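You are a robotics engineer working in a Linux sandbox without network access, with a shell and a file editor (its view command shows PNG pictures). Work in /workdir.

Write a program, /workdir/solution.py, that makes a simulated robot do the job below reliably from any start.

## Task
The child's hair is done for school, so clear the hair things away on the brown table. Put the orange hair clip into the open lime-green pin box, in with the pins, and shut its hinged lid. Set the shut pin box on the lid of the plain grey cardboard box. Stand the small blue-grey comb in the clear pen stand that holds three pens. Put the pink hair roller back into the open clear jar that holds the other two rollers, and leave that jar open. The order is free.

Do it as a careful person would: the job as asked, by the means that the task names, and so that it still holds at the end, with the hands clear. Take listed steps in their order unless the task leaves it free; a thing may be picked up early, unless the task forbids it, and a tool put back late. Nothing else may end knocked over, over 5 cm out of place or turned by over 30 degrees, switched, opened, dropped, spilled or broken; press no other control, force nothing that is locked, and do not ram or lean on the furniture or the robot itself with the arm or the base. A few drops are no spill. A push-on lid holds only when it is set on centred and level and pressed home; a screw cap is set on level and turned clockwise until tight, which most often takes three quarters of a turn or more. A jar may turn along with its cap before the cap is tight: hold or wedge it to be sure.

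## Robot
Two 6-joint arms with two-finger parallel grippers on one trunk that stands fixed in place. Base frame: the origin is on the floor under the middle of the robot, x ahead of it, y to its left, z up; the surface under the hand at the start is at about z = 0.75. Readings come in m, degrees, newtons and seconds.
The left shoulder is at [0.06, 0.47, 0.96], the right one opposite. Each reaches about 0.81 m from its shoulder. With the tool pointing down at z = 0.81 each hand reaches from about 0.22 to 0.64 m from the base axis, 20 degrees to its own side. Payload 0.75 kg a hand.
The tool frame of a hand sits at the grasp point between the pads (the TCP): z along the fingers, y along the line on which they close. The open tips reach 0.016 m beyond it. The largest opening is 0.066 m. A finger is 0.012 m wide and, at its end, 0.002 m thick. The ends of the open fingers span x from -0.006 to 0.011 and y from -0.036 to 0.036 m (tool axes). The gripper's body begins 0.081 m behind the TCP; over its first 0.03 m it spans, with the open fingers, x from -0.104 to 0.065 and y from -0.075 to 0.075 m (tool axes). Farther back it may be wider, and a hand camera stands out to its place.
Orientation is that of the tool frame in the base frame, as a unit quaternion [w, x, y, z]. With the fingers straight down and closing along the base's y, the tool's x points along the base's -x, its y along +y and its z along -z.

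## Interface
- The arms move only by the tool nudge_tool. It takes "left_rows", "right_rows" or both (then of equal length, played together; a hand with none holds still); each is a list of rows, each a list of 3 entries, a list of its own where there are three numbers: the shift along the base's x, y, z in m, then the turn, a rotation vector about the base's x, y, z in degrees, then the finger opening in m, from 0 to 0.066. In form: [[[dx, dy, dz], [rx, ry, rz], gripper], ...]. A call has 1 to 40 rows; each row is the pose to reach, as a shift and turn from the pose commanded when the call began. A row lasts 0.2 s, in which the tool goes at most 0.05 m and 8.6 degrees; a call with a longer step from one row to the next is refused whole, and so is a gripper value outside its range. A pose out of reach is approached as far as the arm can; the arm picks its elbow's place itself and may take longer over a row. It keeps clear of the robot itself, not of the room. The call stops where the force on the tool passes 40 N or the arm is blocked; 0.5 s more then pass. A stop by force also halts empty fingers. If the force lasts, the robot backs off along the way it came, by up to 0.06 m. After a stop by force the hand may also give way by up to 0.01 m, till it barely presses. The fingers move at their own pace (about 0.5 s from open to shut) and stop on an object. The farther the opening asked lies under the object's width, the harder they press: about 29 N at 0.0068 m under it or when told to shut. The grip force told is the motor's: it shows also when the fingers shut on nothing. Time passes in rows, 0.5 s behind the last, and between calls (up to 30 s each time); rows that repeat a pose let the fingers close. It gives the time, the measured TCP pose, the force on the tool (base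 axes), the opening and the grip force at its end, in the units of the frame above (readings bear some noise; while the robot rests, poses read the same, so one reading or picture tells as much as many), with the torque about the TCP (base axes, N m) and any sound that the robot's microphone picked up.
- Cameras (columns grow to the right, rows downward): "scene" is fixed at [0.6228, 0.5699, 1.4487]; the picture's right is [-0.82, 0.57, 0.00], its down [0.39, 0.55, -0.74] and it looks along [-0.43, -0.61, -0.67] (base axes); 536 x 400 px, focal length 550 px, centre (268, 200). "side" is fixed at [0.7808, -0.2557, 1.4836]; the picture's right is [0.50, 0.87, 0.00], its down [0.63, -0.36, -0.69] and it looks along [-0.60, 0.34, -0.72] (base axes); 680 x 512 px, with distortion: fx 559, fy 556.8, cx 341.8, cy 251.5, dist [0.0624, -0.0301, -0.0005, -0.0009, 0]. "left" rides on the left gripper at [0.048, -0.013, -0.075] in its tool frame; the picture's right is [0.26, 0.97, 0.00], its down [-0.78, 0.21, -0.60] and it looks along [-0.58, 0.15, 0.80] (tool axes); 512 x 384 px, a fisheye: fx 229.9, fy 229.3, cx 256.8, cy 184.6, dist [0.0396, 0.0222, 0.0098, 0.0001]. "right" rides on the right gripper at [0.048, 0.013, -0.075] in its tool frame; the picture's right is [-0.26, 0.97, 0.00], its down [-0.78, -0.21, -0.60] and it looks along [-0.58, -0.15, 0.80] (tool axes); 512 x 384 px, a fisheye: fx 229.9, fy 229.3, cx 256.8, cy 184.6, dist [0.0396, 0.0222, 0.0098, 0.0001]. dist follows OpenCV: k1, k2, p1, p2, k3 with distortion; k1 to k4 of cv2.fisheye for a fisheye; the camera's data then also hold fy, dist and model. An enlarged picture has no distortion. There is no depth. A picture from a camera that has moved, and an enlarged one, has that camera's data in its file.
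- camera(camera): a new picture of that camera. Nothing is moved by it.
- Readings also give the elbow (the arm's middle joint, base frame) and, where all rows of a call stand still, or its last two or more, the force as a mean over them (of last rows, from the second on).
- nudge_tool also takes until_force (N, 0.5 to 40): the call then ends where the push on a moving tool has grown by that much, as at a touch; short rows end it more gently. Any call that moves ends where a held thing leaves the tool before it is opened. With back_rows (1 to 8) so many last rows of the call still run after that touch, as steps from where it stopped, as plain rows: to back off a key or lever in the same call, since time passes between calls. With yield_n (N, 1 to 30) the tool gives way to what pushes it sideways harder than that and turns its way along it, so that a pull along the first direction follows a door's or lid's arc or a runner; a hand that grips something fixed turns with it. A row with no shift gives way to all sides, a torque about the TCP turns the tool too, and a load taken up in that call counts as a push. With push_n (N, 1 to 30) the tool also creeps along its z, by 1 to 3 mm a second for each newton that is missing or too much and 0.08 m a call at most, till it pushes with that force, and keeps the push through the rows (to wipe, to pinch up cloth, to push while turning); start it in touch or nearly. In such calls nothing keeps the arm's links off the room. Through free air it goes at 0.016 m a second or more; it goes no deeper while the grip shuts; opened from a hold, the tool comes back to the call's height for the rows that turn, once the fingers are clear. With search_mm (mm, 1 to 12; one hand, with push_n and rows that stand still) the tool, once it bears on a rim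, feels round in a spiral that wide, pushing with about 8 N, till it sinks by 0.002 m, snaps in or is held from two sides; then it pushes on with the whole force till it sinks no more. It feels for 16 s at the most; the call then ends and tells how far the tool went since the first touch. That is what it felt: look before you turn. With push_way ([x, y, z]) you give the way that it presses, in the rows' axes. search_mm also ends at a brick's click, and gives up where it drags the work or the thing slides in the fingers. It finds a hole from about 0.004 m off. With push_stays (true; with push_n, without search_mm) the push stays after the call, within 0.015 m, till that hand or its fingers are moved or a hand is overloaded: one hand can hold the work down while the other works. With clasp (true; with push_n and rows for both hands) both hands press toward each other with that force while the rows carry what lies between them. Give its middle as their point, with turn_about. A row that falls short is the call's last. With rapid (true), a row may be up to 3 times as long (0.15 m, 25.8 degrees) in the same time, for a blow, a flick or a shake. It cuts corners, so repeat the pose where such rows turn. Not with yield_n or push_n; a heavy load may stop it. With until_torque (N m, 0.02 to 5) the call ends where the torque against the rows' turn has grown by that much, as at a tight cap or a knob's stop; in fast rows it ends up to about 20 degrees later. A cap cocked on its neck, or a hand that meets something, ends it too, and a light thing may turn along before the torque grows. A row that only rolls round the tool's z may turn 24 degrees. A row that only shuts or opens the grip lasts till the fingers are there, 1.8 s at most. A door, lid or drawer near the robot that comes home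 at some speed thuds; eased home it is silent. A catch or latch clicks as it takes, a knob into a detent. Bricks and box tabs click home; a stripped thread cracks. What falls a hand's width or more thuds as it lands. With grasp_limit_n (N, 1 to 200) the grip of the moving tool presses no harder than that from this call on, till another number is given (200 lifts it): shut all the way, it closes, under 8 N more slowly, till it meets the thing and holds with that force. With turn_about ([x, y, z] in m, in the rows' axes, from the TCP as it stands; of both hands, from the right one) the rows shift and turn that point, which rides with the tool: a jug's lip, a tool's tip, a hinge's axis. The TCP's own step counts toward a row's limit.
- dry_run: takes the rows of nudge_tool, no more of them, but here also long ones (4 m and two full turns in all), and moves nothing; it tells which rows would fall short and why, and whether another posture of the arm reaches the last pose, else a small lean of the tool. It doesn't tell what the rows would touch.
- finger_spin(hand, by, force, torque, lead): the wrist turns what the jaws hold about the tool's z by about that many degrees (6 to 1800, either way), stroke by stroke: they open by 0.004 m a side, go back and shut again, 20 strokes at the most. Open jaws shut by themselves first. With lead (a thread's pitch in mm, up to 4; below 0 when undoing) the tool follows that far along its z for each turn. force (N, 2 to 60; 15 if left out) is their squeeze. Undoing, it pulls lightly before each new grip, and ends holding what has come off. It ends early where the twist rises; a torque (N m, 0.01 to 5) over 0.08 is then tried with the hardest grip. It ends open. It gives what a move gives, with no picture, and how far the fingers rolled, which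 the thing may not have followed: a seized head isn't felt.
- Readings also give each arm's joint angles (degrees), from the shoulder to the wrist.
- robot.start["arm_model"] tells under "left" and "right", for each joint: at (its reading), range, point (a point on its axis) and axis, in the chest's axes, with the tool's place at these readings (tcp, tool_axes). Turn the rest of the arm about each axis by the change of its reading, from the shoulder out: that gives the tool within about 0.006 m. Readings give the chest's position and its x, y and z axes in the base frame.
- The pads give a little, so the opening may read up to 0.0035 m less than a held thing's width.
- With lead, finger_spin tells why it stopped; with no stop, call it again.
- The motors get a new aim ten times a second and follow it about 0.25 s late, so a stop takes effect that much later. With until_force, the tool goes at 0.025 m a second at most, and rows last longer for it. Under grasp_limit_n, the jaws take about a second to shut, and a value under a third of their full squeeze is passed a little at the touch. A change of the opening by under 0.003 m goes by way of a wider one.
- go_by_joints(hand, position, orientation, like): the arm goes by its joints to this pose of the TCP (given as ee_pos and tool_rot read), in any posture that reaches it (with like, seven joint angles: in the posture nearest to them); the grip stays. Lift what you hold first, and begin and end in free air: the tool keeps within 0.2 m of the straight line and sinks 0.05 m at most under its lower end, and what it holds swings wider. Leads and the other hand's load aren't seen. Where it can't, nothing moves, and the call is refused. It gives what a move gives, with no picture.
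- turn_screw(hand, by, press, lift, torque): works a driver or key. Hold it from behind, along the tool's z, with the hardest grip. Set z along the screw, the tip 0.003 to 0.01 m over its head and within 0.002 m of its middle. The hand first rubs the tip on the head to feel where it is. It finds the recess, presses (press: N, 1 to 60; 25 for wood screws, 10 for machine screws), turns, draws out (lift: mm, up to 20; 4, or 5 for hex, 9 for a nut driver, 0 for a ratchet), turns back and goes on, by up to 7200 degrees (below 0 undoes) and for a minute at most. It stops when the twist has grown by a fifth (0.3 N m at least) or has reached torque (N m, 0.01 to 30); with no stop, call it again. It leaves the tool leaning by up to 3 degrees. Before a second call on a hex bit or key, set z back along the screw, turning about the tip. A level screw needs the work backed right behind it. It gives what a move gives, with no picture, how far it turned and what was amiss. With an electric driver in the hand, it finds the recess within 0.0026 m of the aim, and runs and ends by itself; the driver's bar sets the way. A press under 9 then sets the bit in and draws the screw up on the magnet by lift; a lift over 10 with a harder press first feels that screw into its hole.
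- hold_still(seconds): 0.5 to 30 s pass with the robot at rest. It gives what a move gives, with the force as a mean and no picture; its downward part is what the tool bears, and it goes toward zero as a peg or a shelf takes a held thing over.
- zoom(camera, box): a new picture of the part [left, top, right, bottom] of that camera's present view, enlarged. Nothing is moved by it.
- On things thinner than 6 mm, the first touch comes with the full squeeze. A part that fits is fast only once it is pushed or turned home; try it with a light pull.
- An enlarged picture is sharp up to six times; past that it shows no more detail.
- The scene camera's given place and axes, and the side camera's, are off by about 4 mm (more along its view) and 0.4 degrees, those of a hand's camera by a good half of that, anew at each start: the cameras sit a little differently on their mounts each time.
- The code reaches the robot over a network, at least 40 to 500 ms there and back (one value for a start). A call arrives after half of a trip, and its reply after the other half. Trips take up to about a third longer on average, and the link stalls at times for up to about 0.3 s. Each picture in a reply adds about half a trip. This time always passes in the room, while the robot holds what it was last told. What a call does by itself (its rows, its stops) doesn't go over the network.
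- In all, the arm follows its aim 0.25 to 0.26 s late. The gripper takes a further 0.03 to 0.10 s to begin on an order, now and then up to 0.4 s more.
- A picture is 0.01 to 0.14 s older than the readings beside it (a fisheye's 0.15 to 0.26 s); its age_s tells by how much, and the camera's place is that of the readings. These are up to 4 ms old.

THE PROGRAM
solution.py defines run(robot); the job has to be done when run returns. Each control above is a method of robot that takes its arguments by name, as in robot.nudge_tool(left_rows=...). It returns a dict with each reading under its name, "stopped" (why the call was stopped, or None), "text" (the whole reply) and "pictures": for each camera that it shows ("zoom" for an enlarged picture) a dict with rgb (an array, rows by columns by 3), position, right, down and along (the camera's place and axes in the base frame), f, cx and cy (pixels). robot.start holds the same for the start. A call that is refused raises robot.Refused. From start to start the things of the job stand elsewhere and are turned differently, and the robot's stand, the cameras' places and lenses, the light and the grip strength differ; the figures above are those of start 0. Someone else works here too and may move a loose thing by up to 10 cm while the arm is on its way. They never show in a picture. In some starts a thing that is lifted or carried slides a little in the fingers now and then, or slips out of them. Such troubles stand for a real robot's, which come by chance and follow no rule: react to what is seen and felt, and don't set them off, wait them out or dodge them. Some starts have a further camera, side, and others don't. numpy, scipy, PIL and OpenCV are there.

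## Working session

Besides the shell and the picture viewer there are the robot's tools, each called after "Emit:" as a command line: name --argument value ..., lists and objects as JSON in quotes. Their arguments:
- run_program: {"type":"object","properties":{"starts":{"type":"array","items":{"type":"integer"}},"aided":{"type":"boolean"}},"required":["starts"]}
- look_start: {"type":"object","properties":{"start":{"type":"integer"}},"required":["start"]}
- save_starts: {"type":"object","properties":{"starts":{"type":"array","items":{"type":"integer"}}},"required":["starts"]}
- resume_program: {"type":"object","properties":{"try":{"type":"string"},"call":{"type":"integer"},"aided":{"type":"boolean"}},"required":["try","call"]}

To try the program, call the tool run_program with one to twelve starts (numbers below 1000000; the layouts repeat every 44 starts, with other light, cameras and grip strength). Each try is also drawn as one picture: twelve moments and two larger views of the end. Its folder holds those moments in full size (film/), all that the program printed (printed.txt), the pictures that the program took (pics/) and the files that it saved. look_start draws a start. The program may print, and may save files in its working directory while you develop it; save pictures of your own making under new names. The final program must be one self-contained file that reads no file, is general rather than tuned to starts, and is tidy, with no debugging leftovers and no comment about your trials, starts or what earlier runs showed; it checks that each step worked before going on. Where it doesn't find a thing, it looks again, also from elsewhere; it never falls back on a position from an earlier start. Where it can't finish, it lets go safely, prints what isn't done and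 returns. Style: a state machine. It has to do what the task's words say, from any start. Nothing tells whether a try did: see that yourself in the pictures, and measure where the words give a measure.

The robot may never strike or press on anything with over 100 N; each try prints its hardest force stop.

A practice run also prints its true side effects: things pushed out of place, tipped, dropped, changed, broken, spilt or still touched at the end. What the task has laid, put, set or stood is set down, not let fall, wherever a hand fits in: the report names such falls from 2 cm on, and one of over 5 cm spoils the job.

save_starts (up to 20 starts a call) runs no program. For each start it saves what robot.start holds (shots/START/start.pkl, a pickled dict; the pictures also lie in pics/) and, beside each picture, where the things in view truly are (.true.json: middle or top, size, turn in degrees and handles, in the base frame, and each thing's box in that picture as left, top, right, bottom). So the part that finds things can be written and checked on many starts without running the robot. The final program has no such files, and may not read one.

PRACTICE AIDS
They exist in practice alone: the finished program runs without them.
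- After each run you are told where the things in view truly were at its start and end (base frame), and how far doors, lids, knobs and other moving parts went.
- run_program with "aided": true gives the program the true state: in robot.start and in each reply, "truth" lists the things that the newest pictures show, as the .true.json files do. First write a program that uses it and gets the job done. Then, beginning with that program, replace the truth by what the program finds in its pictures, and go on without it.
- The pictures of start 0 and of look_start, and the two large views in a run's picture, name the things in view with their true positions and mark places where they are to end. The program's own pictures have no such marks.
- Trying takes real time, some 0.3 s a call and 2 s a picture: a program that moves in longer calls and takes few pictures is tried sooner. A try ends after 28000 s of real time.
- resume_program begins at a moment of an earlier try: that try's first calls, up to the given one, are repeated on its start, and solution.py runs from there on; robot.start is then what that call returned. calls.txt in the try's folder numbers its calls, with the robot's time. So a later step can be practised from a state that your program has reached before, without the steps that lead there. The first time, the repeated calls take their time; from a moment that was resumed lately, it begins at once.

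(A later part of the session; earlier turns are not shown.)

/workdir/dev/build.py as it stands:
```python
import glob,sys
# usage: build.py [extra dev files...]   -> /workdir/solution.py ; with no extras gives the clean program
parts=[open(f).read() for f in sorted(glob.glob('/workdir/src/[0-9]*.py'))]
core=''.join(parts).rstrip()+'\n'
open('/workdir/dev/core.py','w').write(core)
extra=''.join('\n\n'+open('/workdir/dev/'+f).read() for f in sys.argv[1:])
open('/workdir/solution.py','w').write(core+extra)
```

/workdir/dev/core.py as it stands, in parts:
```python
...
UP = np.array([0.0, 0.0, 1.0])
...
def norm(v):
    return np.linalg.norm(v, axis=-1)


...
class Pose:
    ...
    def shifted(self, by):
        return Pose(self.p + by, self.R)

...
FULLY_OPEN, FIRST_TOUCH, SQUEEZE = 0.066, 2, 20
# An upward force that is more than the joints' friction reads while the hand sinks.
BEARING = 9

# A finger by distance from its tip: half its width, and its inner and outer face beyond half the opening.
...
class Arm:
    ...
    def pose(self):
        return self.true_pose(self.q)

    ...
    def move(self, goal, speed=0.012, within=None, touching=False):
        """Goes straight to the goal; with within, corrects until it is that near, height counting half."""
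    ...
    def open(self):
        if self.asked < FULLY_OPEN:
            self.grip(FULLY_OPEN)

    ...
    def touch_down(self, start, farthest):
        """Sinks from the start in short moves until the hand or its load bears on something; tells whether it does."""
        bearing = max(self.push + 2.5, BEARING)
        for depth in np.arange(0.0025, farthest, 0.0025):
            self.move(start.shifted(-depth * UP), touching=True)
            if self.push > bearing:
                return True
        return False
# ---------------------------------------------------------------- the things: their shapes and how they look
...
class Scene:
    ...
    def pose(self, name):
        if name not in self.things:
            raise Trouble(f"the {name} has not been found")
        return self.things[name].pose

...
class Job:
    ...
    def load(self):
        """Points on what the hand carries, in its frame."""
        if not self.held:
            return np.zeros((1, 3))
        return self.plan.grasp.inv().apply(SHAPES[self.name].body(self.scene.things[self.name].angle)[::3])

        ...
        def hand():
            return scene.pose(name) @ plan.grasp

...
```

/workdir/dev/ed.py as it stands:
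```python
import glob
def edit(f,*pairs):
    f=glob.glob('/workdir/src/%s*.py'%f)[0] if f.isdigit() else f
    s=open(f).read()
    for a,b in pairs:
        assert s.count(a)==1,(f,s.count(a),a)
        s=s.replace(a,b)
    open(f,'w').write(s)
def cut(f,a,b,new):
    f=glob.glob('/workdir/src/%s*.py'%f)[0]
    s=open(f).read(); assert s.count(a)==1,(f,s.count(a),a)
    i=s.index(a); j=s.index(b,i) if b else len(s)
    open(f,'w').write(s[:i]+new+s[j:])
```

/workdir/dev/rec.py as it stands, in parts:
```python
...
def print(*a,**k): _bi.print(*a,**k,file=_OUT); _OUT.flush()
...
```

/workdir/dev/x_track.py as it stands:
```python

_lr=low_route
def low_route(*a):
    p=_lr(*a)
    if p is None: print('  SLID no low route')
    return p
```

```bash
cd /workdir/dev; cat rep.py | head -60; cat ../runs/062_start183/printed.txt | head -20; python3 - <<'E'
import pickle,numpy as np
np.set_printoptions(precision=1,suppress=True,linewidth=200)
L=pickle.load(open('/workdir/runs/062_start183/log.pkl','rb'))
k=0
out=[]
for l in L:
    if l[0]=='note':
        out.append(('N',str(l[1:])[:150])); continue
    k+=1
    if l[0]=='nudge_tool':
        side='left' if 'left_rows' in l[1] else 'right'
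        r=l[2]; out.append((k,side,len(l[1][side+'_rows']),np.array(l[1][side+'_rows'][-1][0])*1e3,np.array(r[side+'_ee_pos'])*1e3,r[side+'_wrist_force'],r[side+'_opening'],r['stopped']))
    else: out.append((k,l[0]))
idx=[i for i,o in enumerate(out) if o[0]=='N' and 'recover' in o[1]]
print(idx)
for i in idx[-1:]:
    for o in out[i-22:i+30]: print(*o)
E
```

```text
import sys,glob,re,numpy as np
def nums(s): return np.array([float(x) for x in re.findall(r'-?\d+\.?\d*',s)])
for a in sys.argv[1:]:
  for d in sorted(glob.glob('/workdir/runs/%s*'%(a if '_' in a else '%03d_'%int(a)))):
    print('#####',d.split('/')[-1]); looks=[]; pend=[]; tb=False
    for l in open(d+'/out.txt'):
        l=l.rstrip(); s=l.strip(); show=False
        if s.startswith('plan '):
            m=re.match(r'plan (.*?) (roller|comb|clip|pin box) -> (.*?) (left|right) (\S+) (.*)',s); t=re.findall(r'tilt (\d+)',m[6])
            pend.append('%s>%s %s%s'%(m[2],m[3].split()[0].replace('None','' if len(t)>1 else 'lid'),m[4][0],m[5])); continue
        if s.startswith('Traceback'): tb=True
        if s.startswith('real'): tb=False
        if tb or s.startswith(('Trouble','>>','!!','Not done','real')) or 'LOST' in s or 'SLID' in s or 'False' in s or 'thud' in s: show=True
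        if s.startswith('lowered'): e=nums(s.split('err')[1]); show=np.abs(e[:2]).max()>2.6 or abs(e[2])>3.5
        if s.startswith('follow') and 'LOST' not in s: e=nums(s.split('[')[1]); show=np.hypot(*e[:2])>4 or e[3]<0.26
        if s.startswith('look'): looks.append(s.split()[1]+('F' if 'False' in s else '')); show=False
        if s.startswith('confirm grey'): show=False
        if s.startswith('>>'):
            e=nums(s[s.index('['):]); show=np.linalg.norm(e[:3])>5.5 or (e[-1]>4 and 'comb' not in s and 'clip' not in s)
        if s.startswith('real'): s+=' looks '+' '.join(looks)
        if s.startswith('track'): continue
        if s.startswith('pin box (') or (s.count('|')>2): show=s.count('|')<6 or min(nums(' '.join(re.findall(r'q(\S+)',s))))<0.2
        if s.startswith('rings'): show=not s.startswith(('rings 2','rings 3'))
        if show and pend: print(' ',' | '.join(pend)); pend=[]
        if show: print('     ',re.sub(r'\s+',' ',s)[:150])
[354]
N ('view', {'name': 'pin box', 'hand': 'left', 'pose': (array([ 0.4, -0.1,  0.9]), array([[-0.3, -0.9, -0.2],
       [-1. ,  0.3, -0.1],
       [ 0.1,  
253 left 21 [129.5 181.1  46.2] [539.2 102.3 883.9] [-19.6, 18.9, -0.5] 0.059 None
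254 left 3 [ -3.1   1.  -18.3] [539.6 104.3 871.4] [2.9, -3.4, 4.0] 0.059 None
255 camera
N ('view', {'name': 'pin box', 'hand': 'left', 'pose': (array([0.5, 0.1, 1. ]), array([[ 0.7, -0.7, -0. ],
       [-0.7, -0.7, -0.2],
       [ 0.1,  0.1
256 left 11 [65.6 89.3 71.2] [603.1 194.3 909.9] [14.3, -10.5, -3.8] 0.059 None
257 camera
N ('view', {'name': 'pin box', 'hand': 'left', 'pose': (array([0.6, 0.2, 1. ]), array([[ 0.7, -0.7, -0. ],
       [-0.7, -0.7, -0.2],
       [ 0.1,  0.1
258 left 10 [-67.  -89.  -55.4] [538.1 107.5 881.4] [-19.1, 22.0, 0.2] 0.059 None
259 left 3 [ -1.   -1.4 -16.6] [537.7 104.9 869.4] [3.9, -4.8, 4.8] 0.059 None
260 camera
N ('view', {'name': 'pin box', 'hand': 'left', 'pose': (array([0.5, 0.1, 1. ]), array([[ 0.7, -0.7, -0. ],
       [-0.7, -0.7, -0.2],
       [ 0.1,  0.1
261 left 3 [  3.5   2.5 -17.7] [539.4 104.1 852.9] [2.8, -3.1, 5.1] 0.059 None
262 left 2 [-2.2 -1.5 -9.7] [538.7 105.5 839.5] [3.6, -5.6, 9.1] 0.059 None
263 left 1 [ 3.3 -4.  28.3] [538.5 104.3 840. ] [13.6, -15.9, -5.5] 0.059 None
264 left 1 [ -2.1   5.1 -30.1] [539.4 103.9 839. ] [11.7, -16.6, 11.0] 0.059 None
265 left 1 [ 1.6 -1.3  1.7] [539.8 104.1 839.4] [-12.7, 12.6, 4.0] 0.059 None
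266 left 1 [ 0.  -0.1 -2.5] [540.  103.9 839.5] [-18.8, 19.2, 5.2] 0.059 None
267 left 1 [ 0.7 -1.2 -2.4] [541.1 103.3 839.5] [-7.0, 5.0, 9.3] 0.059 None
268 left 1 [-2.3  2.4 -6.8] [542.1 102.8 839. ] [6.6, -8.9, 10.9] 0.059 None
269 left 2 [-0.  -0.  -2.5] [542.6 102.7 838.6] [-10.9, 9.3, 9.2] 0.059 None
270 left 2 [-0.7  1.2 -2.6] [542.5 102.7 838.8] [2.9, -3.3, 11.0] 0.059 None
N ('state', {'name': 'recover', 'thing': 'pin box', 'holder': 'grey box'})
271 left 3 [0. 0. 0.] [542.7 103.1 838.6] [2.4, -3.8, 10.7] 0.059 None
N ('state', {'name': 'deliver', 'thing': 'pin box', 'holder': 'grey box'})
272 camera
N ('view', {'name': 'pin box', 'hand': 'left', 'pose': (array([0.5, 0.1, 0.9]), array([[ 0.7, -0.8,  0. ],
       [-0.7, -0.7, -0.2],
       [ 0.1,  0.1
273 left 7 [ 4.  -3.2 89.6] [539.2 106.3 884. ] [8.4, -9.1, -7.6] 0.059 None
274 left 3 [ -4.3  -0.3 -45.7] [539.2 104.5 870.4] [1.2, -2.0, 4.5] 0.059 None
275 camera
N ('view', {'name': 'pin box', 'hand': 'left', 'pose': (array([0.5, 0.1, 1. ]), array([[ 0.7, -0.7, -0. ],
       [-0.7, -0.7, -0.2],
       [ 0.1,  0.1
276 left 11 [66.1 89.2 71.2] [602.  191.8 911. ] [11.3, -9.6, -3.8] 0.059 None
277 camera
N ('view', {'name': 'pin box', 'hand': 'left', 'pose': (array([0.6, 0.2, 1. ]), array([[ 0.7, -0.7,  0. ],
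       [-0.7, -0.7, -0.2],
       [ 0.1,  0.1
278 left 10 [-64.4 -86.8 -56.3] [539.6 106.4 879.8] [-16.4, 19.3, -0.5] 0.059 None
279 left 2 [  1.2   2.  -14.4] [539.5 105.9 866.2] [-13.7, 13.5, 1.4] 0.059 None
280 camera
N ('view', {'name': 'pin box', 'hand': 'left', 'pose': (array([0.5, 0.1, 1. ]), array([[ 0.7, -0.7, -0. ],
       [-0.7, -0.7, -0.2],
       [ 0.1,  0.1
281 left 3 [  0.9  -1.4 -15. ] [540.7 104.8 855.7] [2.8, -4.4, 5.9] 0.059 None
282 left 3 [ -1.9  -2.5 -12.5] [540.7 105.  842.8] [-1.4, 1.9, 5.2] 0.059 None
283 left 1 [-0.8 -0.9 -2.6] [540.  103.5 839.7] [-19.8, 20.7, 3.7] 0.059 None
284 left 1 [ 5.6 -1.  25.2] [540.7 103.  839.5] [10.1, -12.2, -3.9] 0.059 None
285 left 1 [ -3.4   3.5 -29.8] [542.2 103.4 838.8] [10.4, -13.9, 10.0] 0.059 None
286 left 1 [ 1.7 -1.1  3.2] [542.8 103.4 839. ] [2.1, -4.4, 7.1] 0.059 None
287 left 3 [0. 0. 0.] [542.8 103.2 837.8] [2.3, -2.9, 5.3] 0.066 None
288 left 4 [ 4.4 -4.4 45.3] [543.  103.3 850.1] [0.1, -0.5, -8.7] 0.066 None
289 left 2 [-0.6  1.  18. ] [543.4 102.7 868.5] [-1.1, 0.3, -8.7] 0.066 None
N ('state', {'name': 'verify', 'thing': 'pin box', 'holder': 'grey box'})
290 left 18 [-6.  54.5 -5.8] [540.5 156.  897.8] [2.5, -2.8, 6.3] 0.066 None
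291 camera
N ('view', {'name': 'pin box', 'hand': 'left', 'pose': (array([0.5, 0.2, 1. ]), array([[ 0.9, -0. ,  0.3],
       [ 0.2, -0.7, -0.7],
       [ 0.2,  0.8
292 left 27 [ -8.9 -23.3   3.6] [532.  134.2 896.3] [-10.0, 6.7, 2.2] 0.066 None
```

```bash
cd /workdir/dev; cp -r ../src ../src_062; PYTHONPATH=. python3 - <<'E'
from ed import *
edit('30',("""            self.move(start.shifted(-depth * UP), touching=True)
            if self.push > bearing:
                return True
""","""            self.move(start.shifted(-depth * UP), touching=True)
            if self.push > bearing or self.pose.p[2] > start.p[2] - depth + HELD_BACK:
                return True
"""),("""# An upward force that is more than the joints' friction reads while the hand sinks.
BEARING = 9
""","""# An upward force, and a lag behind its aim, that are more than the joints' friction gives a sinking hand.
BEARING, HELD_BACK = 9, 0.014
"""))
E
python3 - <<'E'
# how far does a sinking hand lag in free air during touch-downs?  (from the logs: 1-2 row calls in a row)
import pickle,glob,numpy as np
res=[]
for d in sorted(glob.glob('/workdir/runs/06[012]_*')):
    try: L=pickle.load(open(d+'/log.pkl','rb'))
    except Exception: continue
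    seq=[]
    for l in L:
        if l[0]=='note': continue
        if l[0]=='nudge_tool':
            side='left' if 'left_rows' in l[1] else 'right'
            rows=l[1][side+'_rows']
            if len(rows)<=2 and 'grasp_limit_n' not in l[1]:
                seq.append((round(l[2][side+'_ee_pos'][2]*1e3,1),l[2][side+'_wrist_force'][2])); continue
        if len(seq)>=5: res.append((d[-3:],seq))
        seq=[]
print(len(res))
for n,s in res[:40]: print(n,' '.join('%.0f/%.0f'%(z-s[-1][0],f) for z,f in s))
E
```

```text
77
164 5/6 1/5 0/8 0/13 0/10
164 15/4 22/2 12/5 1/6 0/5
164 5/4 2/5 2/6 1/8 0/11 0/7
164 5/5 1/4 0/4 0/7 -0/12 0/4
164 3/6 1/1 0/-4 -0/4 -0/6 -0/10 0/2
165 4/1 2/2 0/-5 -0/7 0/10 0/5
165 5/5 1/4 0/5 -0/10 0/5
165 3/5 2/4 2/5 0/8 0/8 0/15 0/10
165 1/4 1/-1 2/-0 -0/3 -0/6 0/8 -0/9 -1/14 0/0
166 4/5 2/2 0/6 0/10 0/8
166 5/4 3/5 0/5 0/7 0/11 0/7
166 3/4 4/3 1/5 -0/4 0/8 0/14 0/6
166 15/3 19/-6 19/-5 11/5 4/4 0/4
166 5/4 3/3 1/4 0/4 0/10 0/5
166 5/4 3/3 1/6 0/11 0/8
167 5/4 2/4 0/6 -0/7 -0/12 0/7
167 5/5 1/5 0/6 0/8 0/10 0/5
168 5/3 1/3 0/5 0/8 0/12 0/8
168 5/4 3/2 2/-7 -0/10 0/7
168 23/6 13/5 4/6 2/3 0/4 0/7 0/11 0/3
169 4/6 0/6 -0/8 -0/13 0/6
169 3/4 2/4 1/4 -0/7 -0/8 -0/10 0/4
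169 5/4 1/4 1/4 1/6 1/8 0/7 0/12 0/6
169 17/-7 20/-7 21/3 13/5 6/6 0/3
169 5/6 1/5 1/2 -0/13 0/9
170 0/5 0/8 0/9 -0/13 0/6
170 1/6 0/8 0/9 0/10 0/5
170 25/5 13/6 6/5 1/7 0/7 0/10 0/8
170 20/4 11/4 4/4 1/4 0/-6 0/11 0/9
170 4/3 0/4 0/5 0/7 0/10 0/7
171 6/6 -0/8 -0/9 -0/13 0/6
171 2/6 1/6 0/7 -0/10 0/9
171 5/6 2/5 1/6 0/8 0/13 0/10
171 15/-7 19/-8 14/4 4/4 0/4
171 21/3 12/5 5/4 3/6 1/6 -0/9 0/1
172 2/4 3/2 0/6 1/4 0/9 0/5
173 4/5 0/8 0/8 0/13 0/8
173 22/6 12/5 2/3 1/4 0/7 0/9 0/6
174 5/5 2/6 -0/8 -0/15 0/8
174 4/4 1/3 2/3 0/5 0/7 0/9 0/11 0/6
```

```bash
cd /workdir/dev; python3 build.py x_trace.py x_track.py rec.py; awk 'length>120' ../src/*.py
```

```text
(no output)
```

Emit:
run_program --starts '[184,185,186,187,188,189,190,191]' --aided true

```text
start 184: the program ran to its end; ended at 410 s after 191 calls; force stops 0; side effects: none; picture: runs/063_start184/film.png
truly, at the start (base frame, m): orange hair clip middle [0.428, -0.14, 0.751], turned -93.0 degrees; pin box middle [0.359, -0.17, 0.76], turned -131.0 degrees; pin box lid middle [0.389, -0.196, 0.799], turned to 101.1 degrees (shut 0.0, open 115.0); gift box lid middle [0.54, -0.06, 0.811], turned -90.0 degrees; fine comb middle [0.251, 0.1, 0.751], turned -90.0 degrees; pen stand middle [0.42, 0.13, 0.788], turned -90.0 degrees; hair roller middle [0.282, -0.084, 0.78], turned -162.0 degrees; roller jar middle [0.4, 0.0, 0.794], turned -90.0 degrees; pen middle [0.413, 0.103, 0.811], turned -91.0 degrees; pen middle [0.413, 0.136, 0.812], turned -87.0 degrees; hair roller middle [0.392, 0.014, 0.784], turned -145.0 degrees; pen middle [0.43, 0.142, 0.808], turned -89.0 degrees; hair roller middle [0.415, 0.0, 0.784], turned -145.0 degrees; hair pin middle [0.369, -0.179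, 0.755], turned -126.0 degrees; hair pin middle [0.359, -0.17, 0.755], turned -131.0 degrees; hair pin middle [0.348, -0.161, 0.755], turned -136.0 degrees
truly, at the end (base frame, m): orange hair clip middle [0.542, -0.062, 0.82], turned 134.0 degrees; pin box middle [0.541, -0.062, 0.823], turned 91.0 degrees; pin box lid middle [0.542, -0.062, 0.837], turned to -0.0 degrees (shut 0.0, open 115.0); gift box lid middle [0.54, -0.06, 0.811], turned -90.0 degrees; fine comb middle [0.405, 0.124, 0.801], turned -89.0 degrees; pen stand middle [0.42, 0.13, 0.788], turned -90.0 degrees; hair roller middle [0.395, -0.013, 0.784], turned -178.0 degrees; roller jar middle [0.401, 0.0, 0.794], turned -89.0 degrees; hair piece middle [0.51, -0.425, 0.753], its own corners [[0.491, -0.285, 0.753], [0.471, -0.525, 0.753], [0.543, -0.565, 0.753], [0.529, -0.285, 0.753]], 100% lying open; folded notice middle [0.523, 0.344, 0.765], its own corners [[0.44, 0.308, 0.75], [0.46, 0.292, 0.807], [0.561, 0.416, 0.807], [0.541, 0.433, 0.75]], 53% lying open; hairbrush middle [0.598, -0.458, 0.77], turned -90.0 degrees; pen middle [0.414, 0.136, 0.813], turned -86.0 degrees; pen middle [0.43, 0.142, 0.808], turned -89.0 degrees; hair band crimp middle [0.575, -0.319, 0.753], turned -90.0 degrees; hair band middle [0.575, -0.302, 0.752]; pen middle [0.413, 0.103, 0.812], turned -92.0 degrees
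truly, parts that move: pin box lid turns from 0 (shut) to 115 (open) degrees: 101.1 at the start, 0 to 101.1 on the way, -0 at the end; orange hair clip jaw turns from 0 (shut) to 26 (open) degrees: -0 at the start, -0 to -0 on the way, -0 at the end

start 185: the program ran to its end; ended at 454 s after 237 calls; force stops 0; side effects: none; picture: runs/063_start185/film.png
truly, at the start (base frame, m): orange hair clip middle [0.273, -0.139, 0.751], turned -35.0 degrees; pin box middle [0.436, 0.007, 0.76], turned 51.0 degrees; pin box lid middle [0.405, 0.032, 0.799], turned to 101.1 degrees (shut 0.0, open 115.0); gift box lid middle [0.59, 0.09, 0.811], turned -90.0 degrees; fine comb middle [0.301, 0.25, 0.751], turned -90.0 degrees; pen stand middle [0.47, 0.28, 0.788], turned -90.0 degrees; hair roller middle [0.35, -0.018, 0.78], turned -166.0 degrees; roller jar middle [0.45, 0.15, 0.794], turned -90.0 degrees; pen middle [0.463, 0.253, 0.811], turned -91.0 degrees; pen middle [0.463, 0.286, 0.812], turned -87.0 degrees; hair roller middle [0.443, 0.163, 0.784], turned -145.0 degrees; hair roller middle [0.466, 0.15, 0.784], turned -145.0 degrees; pen middle [0.48, 0.292, 0.808], turned -89.0 degrees; hair pin middle [0.426, 0.016, 0.755], turned 56.0 degrees; orange hair clip jaw middle [0.275, -0.141, 0.758], turned to -0.0 degrees (shut 0.0, open 26.0); hair pin middle [0.437, 0.007, 0.755], turned 51.0 degrees
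truly, at the end (base frame, m): orange hair clip middle [0.593, 0.086, 0.82], turned -136.0 degrees; pin box middle [0.593, 0.088, 0.823], turned -2.0 degrees; pin box lid middle [0.593, 0.088, 0.837], turned to -0.0 degrees (shut 0.0, open 115.0); gift box lid middle [0.59, 0.09, 0.811], turned -90.0 degrees; fine comb middle [0.455, 0.27, 0.806], turned 90.0 degrees; pen stand middle [0.47, 0.28, 0.788], turned -90.0 degrees; hair roller middle [0.442, 0.141, 0.784], turned -150.0 degrees; roller jar middle [0.45, 0.151, 0.794], turned -89.0 degrees; pen middle [0.464, 0.286, 0.813], turned -86.0 degrees; pen middle [0.48, 0.292, 0.808], turned -89.0 degrees; pen middle [0.463, 0.253, 0.812], turned -91.0 degrees; folded notice middle [0.574, 0.493, 0.765], its own corners [[0.49, 0.458, 0.75], [0.51, 0.442, 0.807], [0.611, 0.566, 0.807], [0.591, 0.583, 0.75]], 53% lying open; hair roller middle [0.442, 0.164, 0.784], turned -144.0 degrees; hair piece middle [0.56, -0.275, 0.753], its own corners [[0.541, -0.135, 0.753], [0.521, -0.375, 0.753], [0.593, -0.415, 0.753], [0.579, -0.135, 0.753]], 100% lying open; charging plug middle [0.574, 0.295, 0.753], turned 141.0 degrees; hair roller middle [0.465, 0.151, 0.784], turned -144.0 degrees
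truly, parts that move: pin box lid turns from 0 (shut) to 115 (open) degrees: 101.1 at the start, 0 to 101.1 on the way, -0 at the end; orange hair clip jaw turns from 0 (shut) to 26 (open) degrees: -0 at the start, -0 to -0 on the way, -0 at the end; section clip jaw turns from 0 (shut) to 26 (open) degrees: -0 at the start, -0 to -0 on the way, -0 at the end

start 186: the program ran to its end; ended at 430 s after 234 calls; force stops 0; side effects: none; picture: runs/063_start186/film.png
truly, at the start (base frame, m): orange hair clip middle [0.285, -0.158, 0.751], turned -63.0 degrees; pin box middle [0.434, 0.065, 0.76], turned 85.0 degrees; pin box lid middle [0.394, 0.068, 0.799], turned to 101.1 degrees (shut 0.0, open 115.0); gift box lid middle [0.59, 0.09, 0.811], turned -90.0 degrees; fine comb middle [0.301, 0.25, 0.751], turned -90.0 degrees; pen stand middle [0.47, 0.28, 0.788], turned -90.0 degrees; hair roller middle [0.337, -0.01, 0.78], turned -42.0 degrees; roller jar middle [0.45, 0.15, 0.794], turned -90.0 degrees; orange hair clip jaw middle [0.286, -0.16, 0.758], turned to -0.0 degrees (shut 0.0, open 26.0); hair pin middle [0.42, 0.066, 0.755], turned 90.0 degrees; hair pin middle [0.434, 0.065, 0.755], turned 85.0 degrees; hair pin middle [0.448, 0.063, 0.755], turned 80.0 degrees; hair roller middle [0.465, 0.15, 0.784], turned -145.0 degrees; hair roller middle [0.442, 0.164, 0.784], turned -145.0 degrees; pen middle [0.463, 0.253, 0.811], turned -91.0 degrees; pen middle [0.463, 0.286, 0.812], turned -87.0 degrees
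truly, at the end (base frame, m): orange hair clip middle [0.599, 0.087, 0.818], turned -75.0 degrees; pin box middle [0.591, 0.086, 0.823], turned 107.0 degrees; pin box lid middle [0.592, 0.086, 0.837], turned to -0.0 degrees (shut 0.0, open 115.0); gift box lid middle [0.59, 0.09, 0.811], turned -90.0 degrees; fine comb middle [0.454, 0.273, 0.803], turned 89.0 degrees; pen stand middle [0.47, 0.28, 0.788], turned -90.0 degrees; hair roller middle [0.44, 0.138, 0.784], turned -57.0 degrees; roller jar middle [0.451, 0.149, 0.794], turned -91.0 degrees; pen middle [0.464, 0.286, 0.813], turned -85.0 degrees; pen middle [0.48, 0.292, 0.808], turned -89.0 degrees; pen middle [0.464, 0.253, 0.812], turned -91.0 degrees; folded notice middle [0.573, 0.494, 0.765], its own corners [[0.49, 0.458, 0.75], [0.51, 0.442, 0.807], [0.611, 0.566, 0.807], [0.591, 0.583, 0.75]], 53% lying open; hair roller middle [0.443, 0.163, 0.784], turned -144.0 degrees; hair piece middle [0.56, -0.275, 0.753], its own corners [[0.541, -0.135, 0.753], [0.521, -0.375, 0.753], [0.593, -0.415, 0.753], [0.579, -0.135, 0.753]], 100% lying open; charging plug middle [0.574, 0.295, 0.753], turned 141.0 degrees; hair roller middle [0.467, 0.149, 0.784], turned -144.0 degrees
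truly, parts that move: pin box lid turns from 0 (shut) to 115 (open) degrees: 101.1 at the start, 0 to 101.1 on the way, -0 at the end; orange hair clip jaw turns from 0 (shut) to 26 (open) degrees: -0 at the start, -0 to -0 on the way, -0 at the end; section clip jaw turns from 0 (shut) to 26 (open) degrees: -0 at the start, -0 to -0 on the way, -0 at the end

start 187: the program ran to its end; ended at 522 s after 282 calls; force stops 0; side effects: none; picture: runs/063_start187/film.png
truly, at the start (base frame, m): orange hair clip middle [0.504, -0.155, 0.751], turned -166.0 degrees; pin box middle [0.545, -0.055, 0.76], turned -164.0 degrees; pin box lid middle [0.555, -0.093, 0.799], turned to 101.1 degrees (shut 0.0, open 115.0); gift box lid middle [0.601, 0.092, 0.811], turned -45.0 degrees; fine comb middle [0.284, 0.001, 0.751], turned -45.0 degrees; pen stand middle [0.382, 0.142, 0.788], turned -45.0 degrees; hair roller middle [0.446, -0.102, 0.78], turned -178.0 degrees; roller jar middle [0.46, 0.036, 0.794], turned -45.0 degrees; pen middle [0.373, 0.141, 0.812], turned -42.0 degrees; pen middle [0.396, 0.118, 0.811], turned -46.0 degrees; pen middle [0.381, 0.157, 0.808], turned -44.0 degrees; hair roller middle [0.445, 0.04, 0.784], turned -99.0 degrees; hair roller middle [0.471, 0.046, 0.784], turned -99.0 degrees; charging plug middle [0.444, 0.225, 0.753], turned -174.0 degrees; orange hair clip jaw middle [0.501, -0.156, 0.758], turned to -0.0 degrees (shut 0.0, open 26.0); hair pin middle [0.548, -0.067, 0.755], turned -159.0 degrees
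truly, at the end (base frame, m): orange hair clip middle [0.613, 0.081, 0.82], turned -155.0 degrees; pin box middle [0.603, 0.091, 0.823], turned 135.0 degrees; pin box lid middle [0.604, 0.091, 0.837], turned to -0.0 degrees (shut 0.0, open 115.0); gift box lid middle [0.601, 0.092, 0.811], turned -45.0 degrees; fine comb middle [0.374, 0.127, 0.801], turned -43.0 degrees; pen stand middle [0.382, 0.142, 0.788], turned -45.0 degrees; hair roller middle [0.464, 0.023, 0.784], turned -169.0 degrees; roller jar middle [0.46, 0.036, 0.794], turned -45.0 degrees; folded notice middle [0.304, 0.366, 0.765], its own corners [[0.27, 0.282, 0.75], [0.295, 0.284, 0.807], [0.279, 0.443, 0.807], [0.253, 0.441, 0.75]], 53% lying open; phone middle [0.419, 0.352, 0.754], turned -174.0 degrees; pen middle [0.381, 0.157, 0.808], turned -44.0 degrees; charging plug middle [0.444, 0.225, 0.753], turned -174.0 degrees; pen middle [0.373, 0.142, 0.813], turned -41.0 degrees; pen middle [0.396, 0.118, 0.811], turned -46.0 degrees; right wardrobe door middle [-0.001, 0.811, 1.019], turned to 0.0 degrees (shut 0.0, open 88.0)
truly, parts that move: pin box lid turns from 0 (shut) to 115 (open) degrees: 101.1 at the start, 0 to 101.1 on the way, -0 at the end; orange hair clip jaw turns from 0 (shut) to 26 (open) degrees: -0 at the start, -0 to -0 on the way, -0 at the end; right wardrobe door turns from 0 (shut) to 88 (open) degrees: 0 at the start, 0 to 0 on the way, 0 at the end; card wallet flap turns from 0 (shut) to 170 (open) degrees: -0 at the start, -0 to -0 on the way, -0 at the end; radio tuning knob turns from 0 (shut) to 270 (open) degrees: 0 at the start, 0 to 0 on the way, 0 at the end

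start 188: the program ran to its end; ended at 459 s after 196 calls; force stops 0; side effects: none; picture: runs/063_start188/film.png
truly, at the start (base frame, m): orange hair clip middle [0.375, -0.285, 0.751], turned -152.0 degrees; pin box middle [0.432, -0.003, 0.76], turned 86.0 degrees; pin box lid middle [0.392, 0.0, 0.799], turned to 101.1 degrees (shut 0.0, open 115.0); gift box lid middle [0.54, 0.04, 0.811], turned -90.0 degrees; fine comb middle [0.251, 0.2, 0.751], turned -90.0 degrees; pen stand middle [0.42, 0.23, 0.788], turned -90.0 degrees; hair roller middle [0.292, 0.074, 0.78], turned -41.0 degrees; roller jar middle [0.4, 0.1, 0.794], turned -90.0 degrees; pen middle [0.413, 0.203, 0.811], turned -91.0 degrees; pen middle [0.413, 0.236, 0.812], turned -87.0 degrees; hair roller middle [0.392, 0.113, 0.784], turned -145.0 degrees; hair roller middle [0.416, 0.1, 0.784], turned -145.0 degrees; pen middle [0.43, 0.242, 0.808], turned -89.0 degrees; hair pin middle [0.418, -0.002, 0.755], turned 91.0 degrees; hair pin middle [0.432, -0.003, 0.755], turned 86.0 degrees; hair pin middle [0.446, -0.004, 0.755], turned 81.0 degrees
truly, at the end (base frame, m): orange hair clip middle [0.541, 0.042, 0.82], turned 104.0 degrees; pin box middle [0.542, 0.041, 0.823], turned 75.0 degrees; pin box lid middle [0.542, 0.041, 0.837], turned to -0.0 degrees (shut 0.0, open 115.0); gift box lid middle [0.54, 0.04, 0.811], turned -90.0 degrees; fine comb middle [0.405, 0.225, 0.801], turned -89.0 degrees; pen stand middle [0.42, 0.23, 0.788], turned -90.0 degrees; hair roller middle [0.395, 0.086, 0.784], turned -26.0 degrees; roller jar middle [0.402, 0.1, 0.794], turned -90.0 degrees; pen middle [0.414, 0.236, 0.813], turned -85.0 degrees; pen middle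 [0.43, 0.242, 0.808], turned -89.0 degrees; folded notice middle [0.524, 0.443, 0.765], its own corners [[0.44, 0.408, 0.75], [0.46, 0.392, 0.807], [0.561, 0.516, 0.807], [0.541, 0.533, 0.75]], 53% lying open; pen middle [0.413, 0.203, 0.811], turned -91.0 degrees; hair piece middle [0.51, -0.325, 0.753], its own corners [[0.491, -0.185, 0.753], [0.471, -0.425, 0.753], [0.543, -0.465, 0.753], [0.529, -0.185, 0.753]], 100% lying open; hairbrush middle [0.598, -0.358, 0.77], turned -90.0 degrees; charging plug middle [0.524, 0.245, 0.753], turned 141.0 degrees; phone middle [0.596, 0.352, 0.754], turned 141.0 degrees
truly, parts that move: pin box lid turns from 0 (shut) to 115 (open) degrees: 101.1 at the start, 0 to 101.1 on the way, -0 at the end; orange hair clip jaw turns from 0 (shut) to 26 (open) degrees: -0 at the start, -0 to -0 on the way, -0 at the end; section clip jaw turns from 0 (shut) to 26 (open) degrees: -0 at the start, -0 to -0 on the way, -0 at the end

start 189: the program ran to its end; ended at 464 s after 241 calls; force stops 0; side effects: none; picture: runs/063_start189/film.png
truly, at the start (base frame, m): orange hair clip middle [0.472, -0.111, 0.751], turned -41.0 degrees; pin box middle [0.577, -0.02, 0.76], turned -11.0 degrees; pin box lid middle [0.585, 0.019, 0.799], turned to 101.1 degrees (shut 0.0, open 115.0); gift box lid middle [0.601, 0.163, 0.811], turned -45.0 degrees; fine comb middle [0.284, 0.071, 0.751], turned -45.0 degrees; pen stand middle [0.382, 0.212, 0.788], turned -45.0 degrees; hair roller middle [0.399, -0.086, 0.78], turned -3.0 degrees; roller jar middle [0.46, 0.106, 0.794], turned -45.0 degrees; pen middle [0.373, 0.211, 0.812], turned -42.0 degrees; pen middle [0.396, 0.188, 0.811], turned -46.0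 degrees; pen middle [0.381, 0.228, 0.808], turned -44.0 degrees; hair roller middle [0.445, 0.11, 0.784], turned -100.0 degrees; hair roller middle [0.471, 0.117, 0.784], turned -100.0 degrees; orange hair clip jaw middle [0.474, -0.113, 0.758], turned to -0.0 degrees (shut 0.0, open 26.0); charging plug middle [0.445, 0.296, 0.753], turned -174.0 degrees; gift box middle [0.601, 0.163, 0.779], turned -45.0 degrees
truly, at the end (base frame, m): orange hair clip middle [0.606, 0.161, 0.82], turned 44.0 degrees; pin box middle [0.606, 0.163, 0.823], turned 0.0 degrees; pin box lid middle [0.606, 0.163, 0.837], turned to -0.0 degrees (shut 0.0, open 115.0); gift box lid middle [0.601, 0.162, 0.811], turned -45.0 degrees; fine comb middle [0.377, 0.196, 0.802], turned -44.0 degrees; pen stand middle [0.382, 0.212, 0.788], turned -45.0 degrees; hair roller middle [0.465, 0.094, 0.784], turned -2.0 degrees; roller jar middle [0.461, 0.104, 0.794], turned -42.0 degrees; folded notice middle [0.304, 0.436, 0.765], its own corners [[0.27, 0.352, 0.75], [0.295, 0.355, 0.807], [0.279, 0.514, 0.807], [0.253, 0.511, 0.75]], 53% lying open; phone middle [0.419, 0.423, 0.754], turned -174.0 degrees; pen middle [0.381, 0.228, 0.808], turned -44.0 degrees; pen middle [0.373, 0.212, 0.813], turned -41.0 degrees; charging plug middle [0.445, 0.296, 0.753], turned -174.0 degrees; pen middle [0.396, 0.188, 0.811], turned -46.0 degrees
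truly, parts that move: pin box lid turns from 0 (shut) to 115 (open) degrees: 101.1 at the start, 0 to 101.8 on the way, -0 at the end; orange hair clip jaw turns from 0 (shut) to 26 (open) degrees: -0 at the start, -0 to -0 on the way, -0 at the end

start 190: the program ran to its end; ended at 360 s after 192 calls; force stops 0; side effects: none; picture: runs/063_start190/film.png
truly, at the start (base frame, m): orange hair clip middle [0.377, -0.177, 0.751], turned -176.0 degrees; pin box middle [0.378, -0.046, 0.76], turned 43.0 degrees; pin box lid middle [0.351, -0.017, 0.799], turned to 101.1 degrees (shut 0.0, open 115.0); gift box lid middle [0.54, 0.04, 0.811], turned -90.0 degrees; fine comb middle [0.251, 0.2, 0.751], turned -90.0 degrees; pen stand middle [0.42, 0.23, 0.788], turned -90.0 degrees; hair roller middle [0.249, 0.016, 0.78], turned -180.0 degrees; roller jar middle [0.4, 0.1, 0.794], turned -90.0 degrees; orange hair clip jaw middle [0.374, -0.177, 0.758], turned to -0.0 degrees (shut 0.0, open 26.0); hair pin middle [0.388, -0.057, 0.755], turned 38.0 degrees; hair pin middle [0.378, -0.046, 0.755], turned 43.0 degrees; hair pin middle [0.369, -0.036, 0.755], turned 48.0 degrees; pen middle [0.413, 0.203, 0.811], turned -91.0 degrees; hair roller middle [0.392, 0.114, 0.784], turned -145.0 degrees; pen middle [0.413, 0.236, 0.812], turned -87.0 degrees; hair roller middle [0.415, 0.1, 0.784], turned -145.0 degrees
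truly, at the end (base frame, m): orange hair clip middle [0.543, 0.042, 0.82], turned 151.0 degrees; pin box middle [0.542, 0.041, 0.823], turned 16.0 degrees; pin box lid middle [0.542, 0.041, 0.837], turned to -0.0 degrees (shut 0.0, open 115.0); gift box lid middle [0.54, 0.04, 0.811], turned -90.0 degrees; fine comb middle [0.404, 0.224, 0.801], turned -90.0 degrees; pen stand middle [0.42, 0.23, 0.788], turned -90.0 degrees; hair roller middle [0.392, 0.09, 0.784], turned -179.0 degrees; roller jar middle [0.4, 0.1, 0.794], turned -90.0 degrees; pen middle [0.414, 0.236, 0.813], turned -86.0 degrees; pen middle [0.43, 0.242, 0.808], turned -90.0 degrees; folded notice middle [0.523, 0.444, 0.765], its own corners [[0.44, 0.408, 0.75], [0.46, 0.392, 0.807], [0.561, 0.516, 0.807], [0.541, 0.533, 0.75]], 53% lying open; pen middle [0.413, 0.203, 0.812], turned -92.0 degrees; hair piece middle [0.51, -0.325, 0.753], its own corners [[0.491, -0.185, 0.753], [0.471, -0.425, 0.753], [0.543, -0.465, 0.753], [0.529, -0.185, 0.753]], 100% lying open; hairbrush middle [0.598, -0.358, 0.77], turned -90.0 degrees; charging plug middle [0.524, 0.245, 0.753], turned 141.0 degrees; phone middle [0.596, 0.353, 0.754], turned 141.0 degrees
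truly, parts that move: pin box lid turns from 0 (shut) to 115 (open) degrees: 101.1 at the start, -0 to 101.1 on the way, -0 at the end; orange hair clip jaw turns from 0 (shut) to 26 (open) degrees: -0 at the start, -0 to -0 on the way, -0 at the end; section clip jaw turns from 0 (shut) to 26 (open) degrees: -0 at the start, -0 to -0 on the way, -0 at the end

start 191: the program ran to its end; ended at 386 s after 198 calls; force stops 0; side effects: none; picture: runs/063_start191/film.png
truly, at the start (base frame, m): orange hair clip middle [0.451, -0.162, 0.751], turned -97.0 degrees; pin box middle [0.415, -0.081, 0.76], turned 25.0 degrees; pin box lid middle [0.399, -0.045, 0.799], turned to 101.1 degrees (shut 0.0, open 115.0); gift box lid middle [0.54, 0.04, 0.811], turned -90.0 degrees; fine comb middle [0.251, 0.2, 0.751], turned -90.0 degrees; pen stand middle [0.42, 0.23, 0.788], turned -90.0 degrees; hair roller middle [0.312, -0.008, 0.78], turned -148.0 degrees; roller jar middle [0.4, 0.1, 0.794], turned -90.0 degrees; pen middle [0.413, 0.203, 0.811], turned -91.0 degrees; pen middle [0.413, 0.236, 0.812], turned -87.0 degrees; hair roller middle [0.392, 0.114, 0.784], turned -145.0 degrees; hair roller middle [0.415, 0.1, 0.784], turned -145.0 degrees; pen middle [0.43, 0.242, 0.808], turned -89.0 degrees; hair pin middle [0.421, -0.095, 0.755], turned 20.0 degrees; hair pin middle [0.415, -0.082, 0.755], turned 25.0 degrees; hair pin middle [0.41, -0.069, 0.755], turned 30.0 degrees
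truly, at the end (base frame, m): orange hair clip middle [0.539, 0.036, 0.82], turned -30.0 degrees; pin box middle [0.54, 0.038, 0.823], turned 15.0 degrees; pin box lid middle [0.54, 0.038, 0.837], turned to -0.0 degrees (shut 0.0, open 115.0); gift box lid middle [0.54, 0.04, 0.811], turned -90.0 degrees; fine comb middle [0.405, 0.224, 0.801], turned -89.0 degrees; pen stand middle [0.42, 0.23, 0.788], turned -90.0 degrees; hair roller middle [0.399, 0.087, 0.784], turned -162.0 degrees; roller jar middle [0.401, 0.099, 0.794], turned -88.0 degrees; pen middle [0.414, 0.236, 0.813], turned -86.0 degrees; pen middle [0.43, 0.242, 0.808], turned -89.0 degrees; folded notice middle [0.523, 0.444, 0.765], its own corners [[0.44, 0.408, 0.75], [0.46, 0.392, 0.807], [0.561, 0.516, 0.807], [0.541, 0.533, 0.75]], 53% lying open; pen middle [0.413, 0.203, 0.812], turned -93.0 degrees; hair piece middle [0.51, -0.325, 0.753], its own corners [[0.491, -0.185, 0.753], [0.471, -0.425, 0.753], [0.543, -0.465, 0.753], [0.529, -0.185, 0.753]], 100% lying open; hairbrush middle [0.598, -0.358, 0.77], turned -90.0 degrees; charging plug middle [0.524, 0.245, 0.753], turned 141.0 degrees; phone middle [0.596, 0.353, 0.754], turned 141.0 degrees
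truly, parts that move: pin box lid turns from 0 (shut) to 115 (open) degrees: 101.1 at the start, -0 to 101.1 on the way, -0 at the end; orange hair clip jaw turns from 0 (shut) to 26 (open) degrees: -0 at the start, -0 to -0 on the way, -0 at the end; section clip jaw turns from 0 (shut) to 26 (open) degrees: -0 at the start, -0 to -0 on the way, -0 at the end
```

```bash
cd /workdir/dev; python3 rep.py 63; python3 slips.py 063
```

```text
##### 063_start184
  roller>jar l5.6 | comb>stand l3.4 | clip>pin r3.1 | pin box>lid r0.4 | pin box>grey r5.0
      real 348 s, cpu 46 s, calls 192 looks 75
##### 063_start185
  roller>jar l6.3 | comb>stand l3.4 | clip>pin r3.2 | pin box>lid l0.4
      follow pin box #162 [ 2.7 -3.1] -0.5° q0.49 lid -0.5
  pin box> r8.5 | pin box>grey l4.5
      real 372 s, cpu 47 s, calls 238 looks 
##### 063_start186
  roller>jar l5.6 | comb>stand l3.6 | clip>pin r3.9
      follow clip #103 LOST [0. 0.] 0.0° q0.49
      hold #120 SLID 11.2 q 0.43 0.56 0.58 [ 2.9 0.2 -4.7] -5.1°
  pin box>lid l0.4
      follow pin box #156 [ 4.4 -1.1] -0.4° q0.42 lid -0.1
  pin box> l8.4 | pin box>grey l4.6
      real 374 s, cpu 52 s, calls 235 looks 120 159F 163F 170F 172F
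##### 063_start187
  roller> r9.1
      lowered #52 err [ 2.3 2.8 -2.9] 1.0°
      follow roller #62 [-3. -3.7] 0.0° q0.46
  roller>jar l6.0 | comb>stand l2.9 | clip>pin r4.5
      >> #141-142 orange hair clip [ 43. -45. 0.] yaw -166.0 -177.0 tilt 0
      >> #142-143 orange hair clip [ 13. -14. 0.] yaw -177.0 -179.0 tilt 0
      follow clip #144 [ 56.3 -58.2] -12.8° q0.62
  clip>pin r4.5 | pin box>lid r0.5 | pin box> r12.3
      lowered #208 err [-2. -0.8 -6. ] 0.3°
  pin box>grey l5.5
      SLID no low route
      hold #260 SLID 58.9 q 0.20 0.41 0.41 [-1.5 -0.1 1.8] -5.2°
      real 448 s, cpu 66 s, calls 283 looks 81 211 247F 281
##### 063_start188
  roller>jar l5.3 | comb>stand l3.5 | clip>pin r3.4 | pin box>lid r0.5
      follow pin box #151 [ 6.8 -0.2] -0.4° q0.49 lid -0.3
  pin box>grey r4.8
      lowered #185 err [ 2.8 2.5 -0.3] 1.1°
      real 375 s, cpu 49 s, calls 197 looks 68 76F 158 167F
##### 063_start189
  roller>jar l5.3 | comb>stand l2.9 | pin box> r13.6 | clip>pin r4.5
      lowered #156 err [2.8 0.8 0.5] 0.8°
  pin box>lid l5.8 | pin box>grey l7.9
      lowered #231 err [ 2.8 0.1 -0.1] 0.4°
      real 386 s, cpu 56 s, calls 242 looks 11F 81
##### 063_start190
  roller>jar l5.6 | comb>stand l3.5
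      hold #81 SLID 28.1 q 0.35 0.49 0.45 [-0.8 -0.1 3. ] 2.4°
  clip>pin r2.5 | pin box>lid r0.4 | pin box>grey r6.7
      lowered #182 err [ 3.4 2.8 -2. ] 1.6°
      real 323 s, cpu 49 s, calls 193 looks 69 76F
##### 063_start191
  roller>jar l5.4 | comb>stand l3.5 | clip>pin r2.8
      hold #120 SLID 11.2 q 0.38 0.50 0.59 [ 1.6 0.8 -7.2] 14.1°
  pin box>lid r0.5
      follow pin box #154 [-0.4 -6.3] -0.7° q0.49 lid 1.3
  pin box>grey r5.2
      hold #173 SLID 59.1 q 0.35 0.50 0.50 [-0.2 -0. 0.4] -5.3°
      real 342 s, cpu 47 s, calls 199 looks 69 77F 79
8 runs
('clip', 'pin box') 8 max z pct [37. 46. 69. 90.] mean z [25. 29. 48.] rows [19. 26.]
('comb', 'stand') 18 max z pct [124. 152. 177. 180.] mean z [ 72. 126. 139.] rows [18. 36.]
('pin box', 'grey box') 21 max z pct [ 90. 117. 178. 196.] mean z [ 72. 104. 152.] rows [14. 28.]
('pin box', None) 4 max z pct [45. 47. 68. 75.] mean z [26. 28. 33.] rows [20. 27.]
('roller', 'jar') 16 max z pct [137. 147. 166. 177.] mean z [114. 122. 135.] rows [12. 20.]
```

```bash
cd /workdir/dev; python3 slips.py 04 05 06 2>/dev/null | head -5; python3 slips.py $(ls ../runs | cut -c1-3 | sort -u | awk '$1>=35') | cut -c1-170
```

```text
0 runs
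035_start41 comb > stand tip z 224 at [277.  61.] lands [308. 124. 751.] dist 71 tilt 90
035_start43 pin box > None tip z 45 at [ 632. -131.] lands [ 650. -123.  760.] dist 20 tilt 0
037_start5 pin box > grey box tip z 44 at [ 398. -140.] lands [ 397. -111.  760.] dist 29 tilt 0
039_start60 comb > stand tip z 40 at [291. 202.] lands [256. 197. 751.] dist 35 tilt 90
039_start74 comb > stand tip z 204 at [269.  56.] lands [185.  95. 751.] dist 93 tilt 90
040_start74 comb > stand tip z 129 at [296.  49.] lands [240.  32. 751.] dist 58 tilt 90
043_start100 pin box > grey box tip z 80 at [442. -26.] lands [451. -49. 763.] dist 25 tilt 5
043_start101 pin box > grey box tip z 43 at [350.   0.] lands [375.  -1. 760.] dist 25 tilt 0
043_start97 comb > stand tip z 38 at [267. 254.] lands [299. 257. 751.] dist 32 tilt 90
044_start115 pin box > None tip z 42 at [505. -75.] lands [515. -47. 760.] dist 30 tilt 0
045_start120 pin box > grey box tip z 131 at [375. -21.] lands [359. -25. 760.] dist 16 tilt 0
045_start120 pin box > grey box tip z 47 at [332. -32.] lands [355. -26. 760.] dist 24 tilt 0
045_start122 pin box > grey box tip z 41 at [337. -39.] lands [364. -37. 760.] dist 27 tilt 0
045_start123 comb > stand tip z 132 at [279. 129.] lands [317. 105. 751.] dist 45 tilt 90
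045_start123 comb > stand tip z 37 at [273. 123.] lands [296. 150. 751.] dist 36 tilt 90
050_start66 pin box > grey box tip z 47 at [ 349. -131.] lands [ 370. -132.  760.] dist 21 tilt 0
050_start66 pin box > grey box tip z 72 at [443. -67.] lands [ 411. -105.  760.] dist 49 tilt 0
050_start67 pin box > None tip z 42 at [452. -66.] lands [459. -47. 760.] dist 20 tilt 0
050_start67 pin box > grey box tip z 86 at [496.  74.] lands [422.   9. 760.] dist 99 tilt 0
053_start148 pin box > grey box tip z 83 at [ 340. -148.] lands [ 303. -171.  760.] dist 44 tilt 0
054_start162 pin box > grey box tip z 43 at [404. -48.] lands [433. -65. 760.] dist 33 tilt 0
054_start163 pin box > grey box tip z 41 at [383.  20.] lands [385.   3. 760.] dist 17 tilt 0
058_start200 clip > pin box tip z 144 at [ 601. -119.] lands [ 119. -188.    1.] dist 487 tilt 0
058_start211 comb > stand tip z 32 at [277. 132.] lands [250. 107. 751.] dist 37 tilt 90
059_start200 None > grey box tip z 143 at [ 601. -122.]
060_start166 pin box > grey box tip z 115 at [333.  73.] lands [309.  54. 782.] dist 30 tilt 86
060_start171 comb > stand tip z 34 at [307.  24.] lands [282.   3. 751.] dist 33 tilt 90
060_start171 pin box > grey box tip z 49 at [376. -69.] lands [400. -82. 760.] dist 28 tilt 0
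061_start173 pin box > None tip z 49 at [441. -91.] lands [424. -77. 760.] dist 22 tilt 0
062_start177 comb > stand tip z 71 at [330.  68.] lands [308.  52. 751.] dist 27 tilt 90
062_start182 pin box > None tip z 48 at [456. -17.] lands [487. -10. 760.] dist 31 tilt 0
141 runs
('clip', 'pin box') 149 max z pct [ 61. 103. 135. 180.] mean z [ 55.  82. 107.] rows [22. 30.]
('clip', None) 8 max z pct [ 51.  90. 125. 126.] mean z [42. 67. 94.] rows [20. 26.]
('comb', 'stand') 302 max z pct [146. 180. 228. 266.] mean z [125. 138. 178.] rows [14. 36.]
('comb', None) 8 max z pct [158. 194. 228. 234.] mean z [103. 168. 190.] rows [22. 28.]
('pin box', 'grey box') 317 max z pct [101. 128. 173. 226.] mean z [ 81. 109. 149.] rows [17. 25.]
('pin box', None) 82 max z pct [ 42.  72. 140. 178.] mean z [29. 46. 97.] rows [21. 32.]
('roller', 'jar') 255 max z pct [135. 149. 169. 196.] mean z [114. 126. 142.] rows [12. 17.]
('roller', None) 49 max z pct [ 79. 107. 162. 176.] mean z [ 66.  86. 132.] rows [16. 28.]
```

```bash
cd /workdir/dev; grep -h "^ *>>" ../runs/0[4-6]*/out.txt | grep -E "gift|jar|stand" | awk '{$1="";print}' | cut -c1-140 | awk '{print}' | python3 -c "
import sys,re,numpy as np
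for l in sys.stdin:
    e=[float(x) for x in re.findall(r'-?\d+\.?\d*',l[l.index('['):l.index(']')])]
    if np.linalg.norm(e)>12: print(l.rstrip())
"; grep -h "confirm grey" ../runs/06*/out.txt | awk '{print $1,$2,$3,$5,$6,$7,$8,$9,$10}' | head -60
```

```text
 #59-60 roller jar [ 0. -3. 39.] yaw -44.0 -45.0 tilt 1
 #60-61 roller jar [ 1. -1. 50.] yaw -45.0 -45.0 tilt 1
 #61-62 roller jar [ 87. -42. -101.] yaw -45.0 -94.0 tilt 91
confirm grey box [0.2 0. ] q0.38  
confirm grey box [-0.4 0.4] q0.41   
confirm grey box [-0.4 1.3] q0.36   
confirm grey box [-1.5 5. ] q0.05  
confirm grey box [-1.1 5.4] q0.06   
confirm grey box [-1.5 4.3] q0.05   
confirm grey box [-1.7 5.8] q0.05   
confirm grey box [0.2 0.2] q0.08   
confirm grey box [0.2 0.3] q0.09   
confirm grey box [0.1 0.1] q0.42   
confirm grey box [0. 0.2] q0.22   
confirm grey box [ 0.9 -0.2] q0.23  
confirm grey box [-0.1 0.6] q0.39   
confirm grey box [-0.2 0.1] q0.30   
confirm grey box [ 0.6 -0.3] q0.20  
confirm grey box [0.5 0.1] q0.19   
confirm grey box [0.1 0.7] q0.25   
confirm grey box [0.7 0.4] q0.15   
confirm grey box [-0.4 0.5] q0.12   
confirm grey box [0. 0.9] q0.29   
confirm grey box [-0.2 0.2] q0.25   
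confirm grey box [-0.7 0.9] q0.34   
confirm grey box [ 0.4 -0.7] q0.08  
confirm grey box [-0.5 3.3] q0.08   
confirm grey box [ 0.5 -0.1] q0.14  
confirm grey box [0.2 0.1] q0.13   
confirm grey box [ 1.1 -4.2] q0.28  
confirm grey box [-0.2 -4.1] q0.28   
confirm grey box [ 0.3 -0.3] q0.17  
confirm grey box [-0.2 -0.6] q0.17   
confirm grey box [-0.7 -0.6] q0.16   
confirm grey box [-0.6 -0.4] q0.14   
confirm grey box [0.3 0.1] q0.14   
confirm grey box [-0.8 -0.4] q0.15   
confirm grey box [ 1.5 -0.1] q0.00  
confirm grey box [ 1.7 -0.3] q0.01  
confirm grey box [0.4 0.2] q0.27   
confirm grey box [1.1 0.7] q0.16   
confirm grey box [1.2 0.2] q0.15   
confirm grey box [-1.2 1.1] q0.07   
confirm grey box [0. 1.6] q0.06   
confirm grey box [-0. 2.2] q0.23   
confirm grey box [ 1.5 -5.5] q0.24  
confirm grey box [ 1.3 -5.1] q0.23  
confirm grey box [-0.4 0.2] q0.23   
confirm grey box [-0.1 0.4] q0.20   
confirm grey box [ 0.3 -0.3] q0.37  
confirm grey box [-0.4 -0.6] q0.35   
confirm grey box [-3. -1.4] q0.33   
confirm grey box [-2.8 3. ] q0.34  
```

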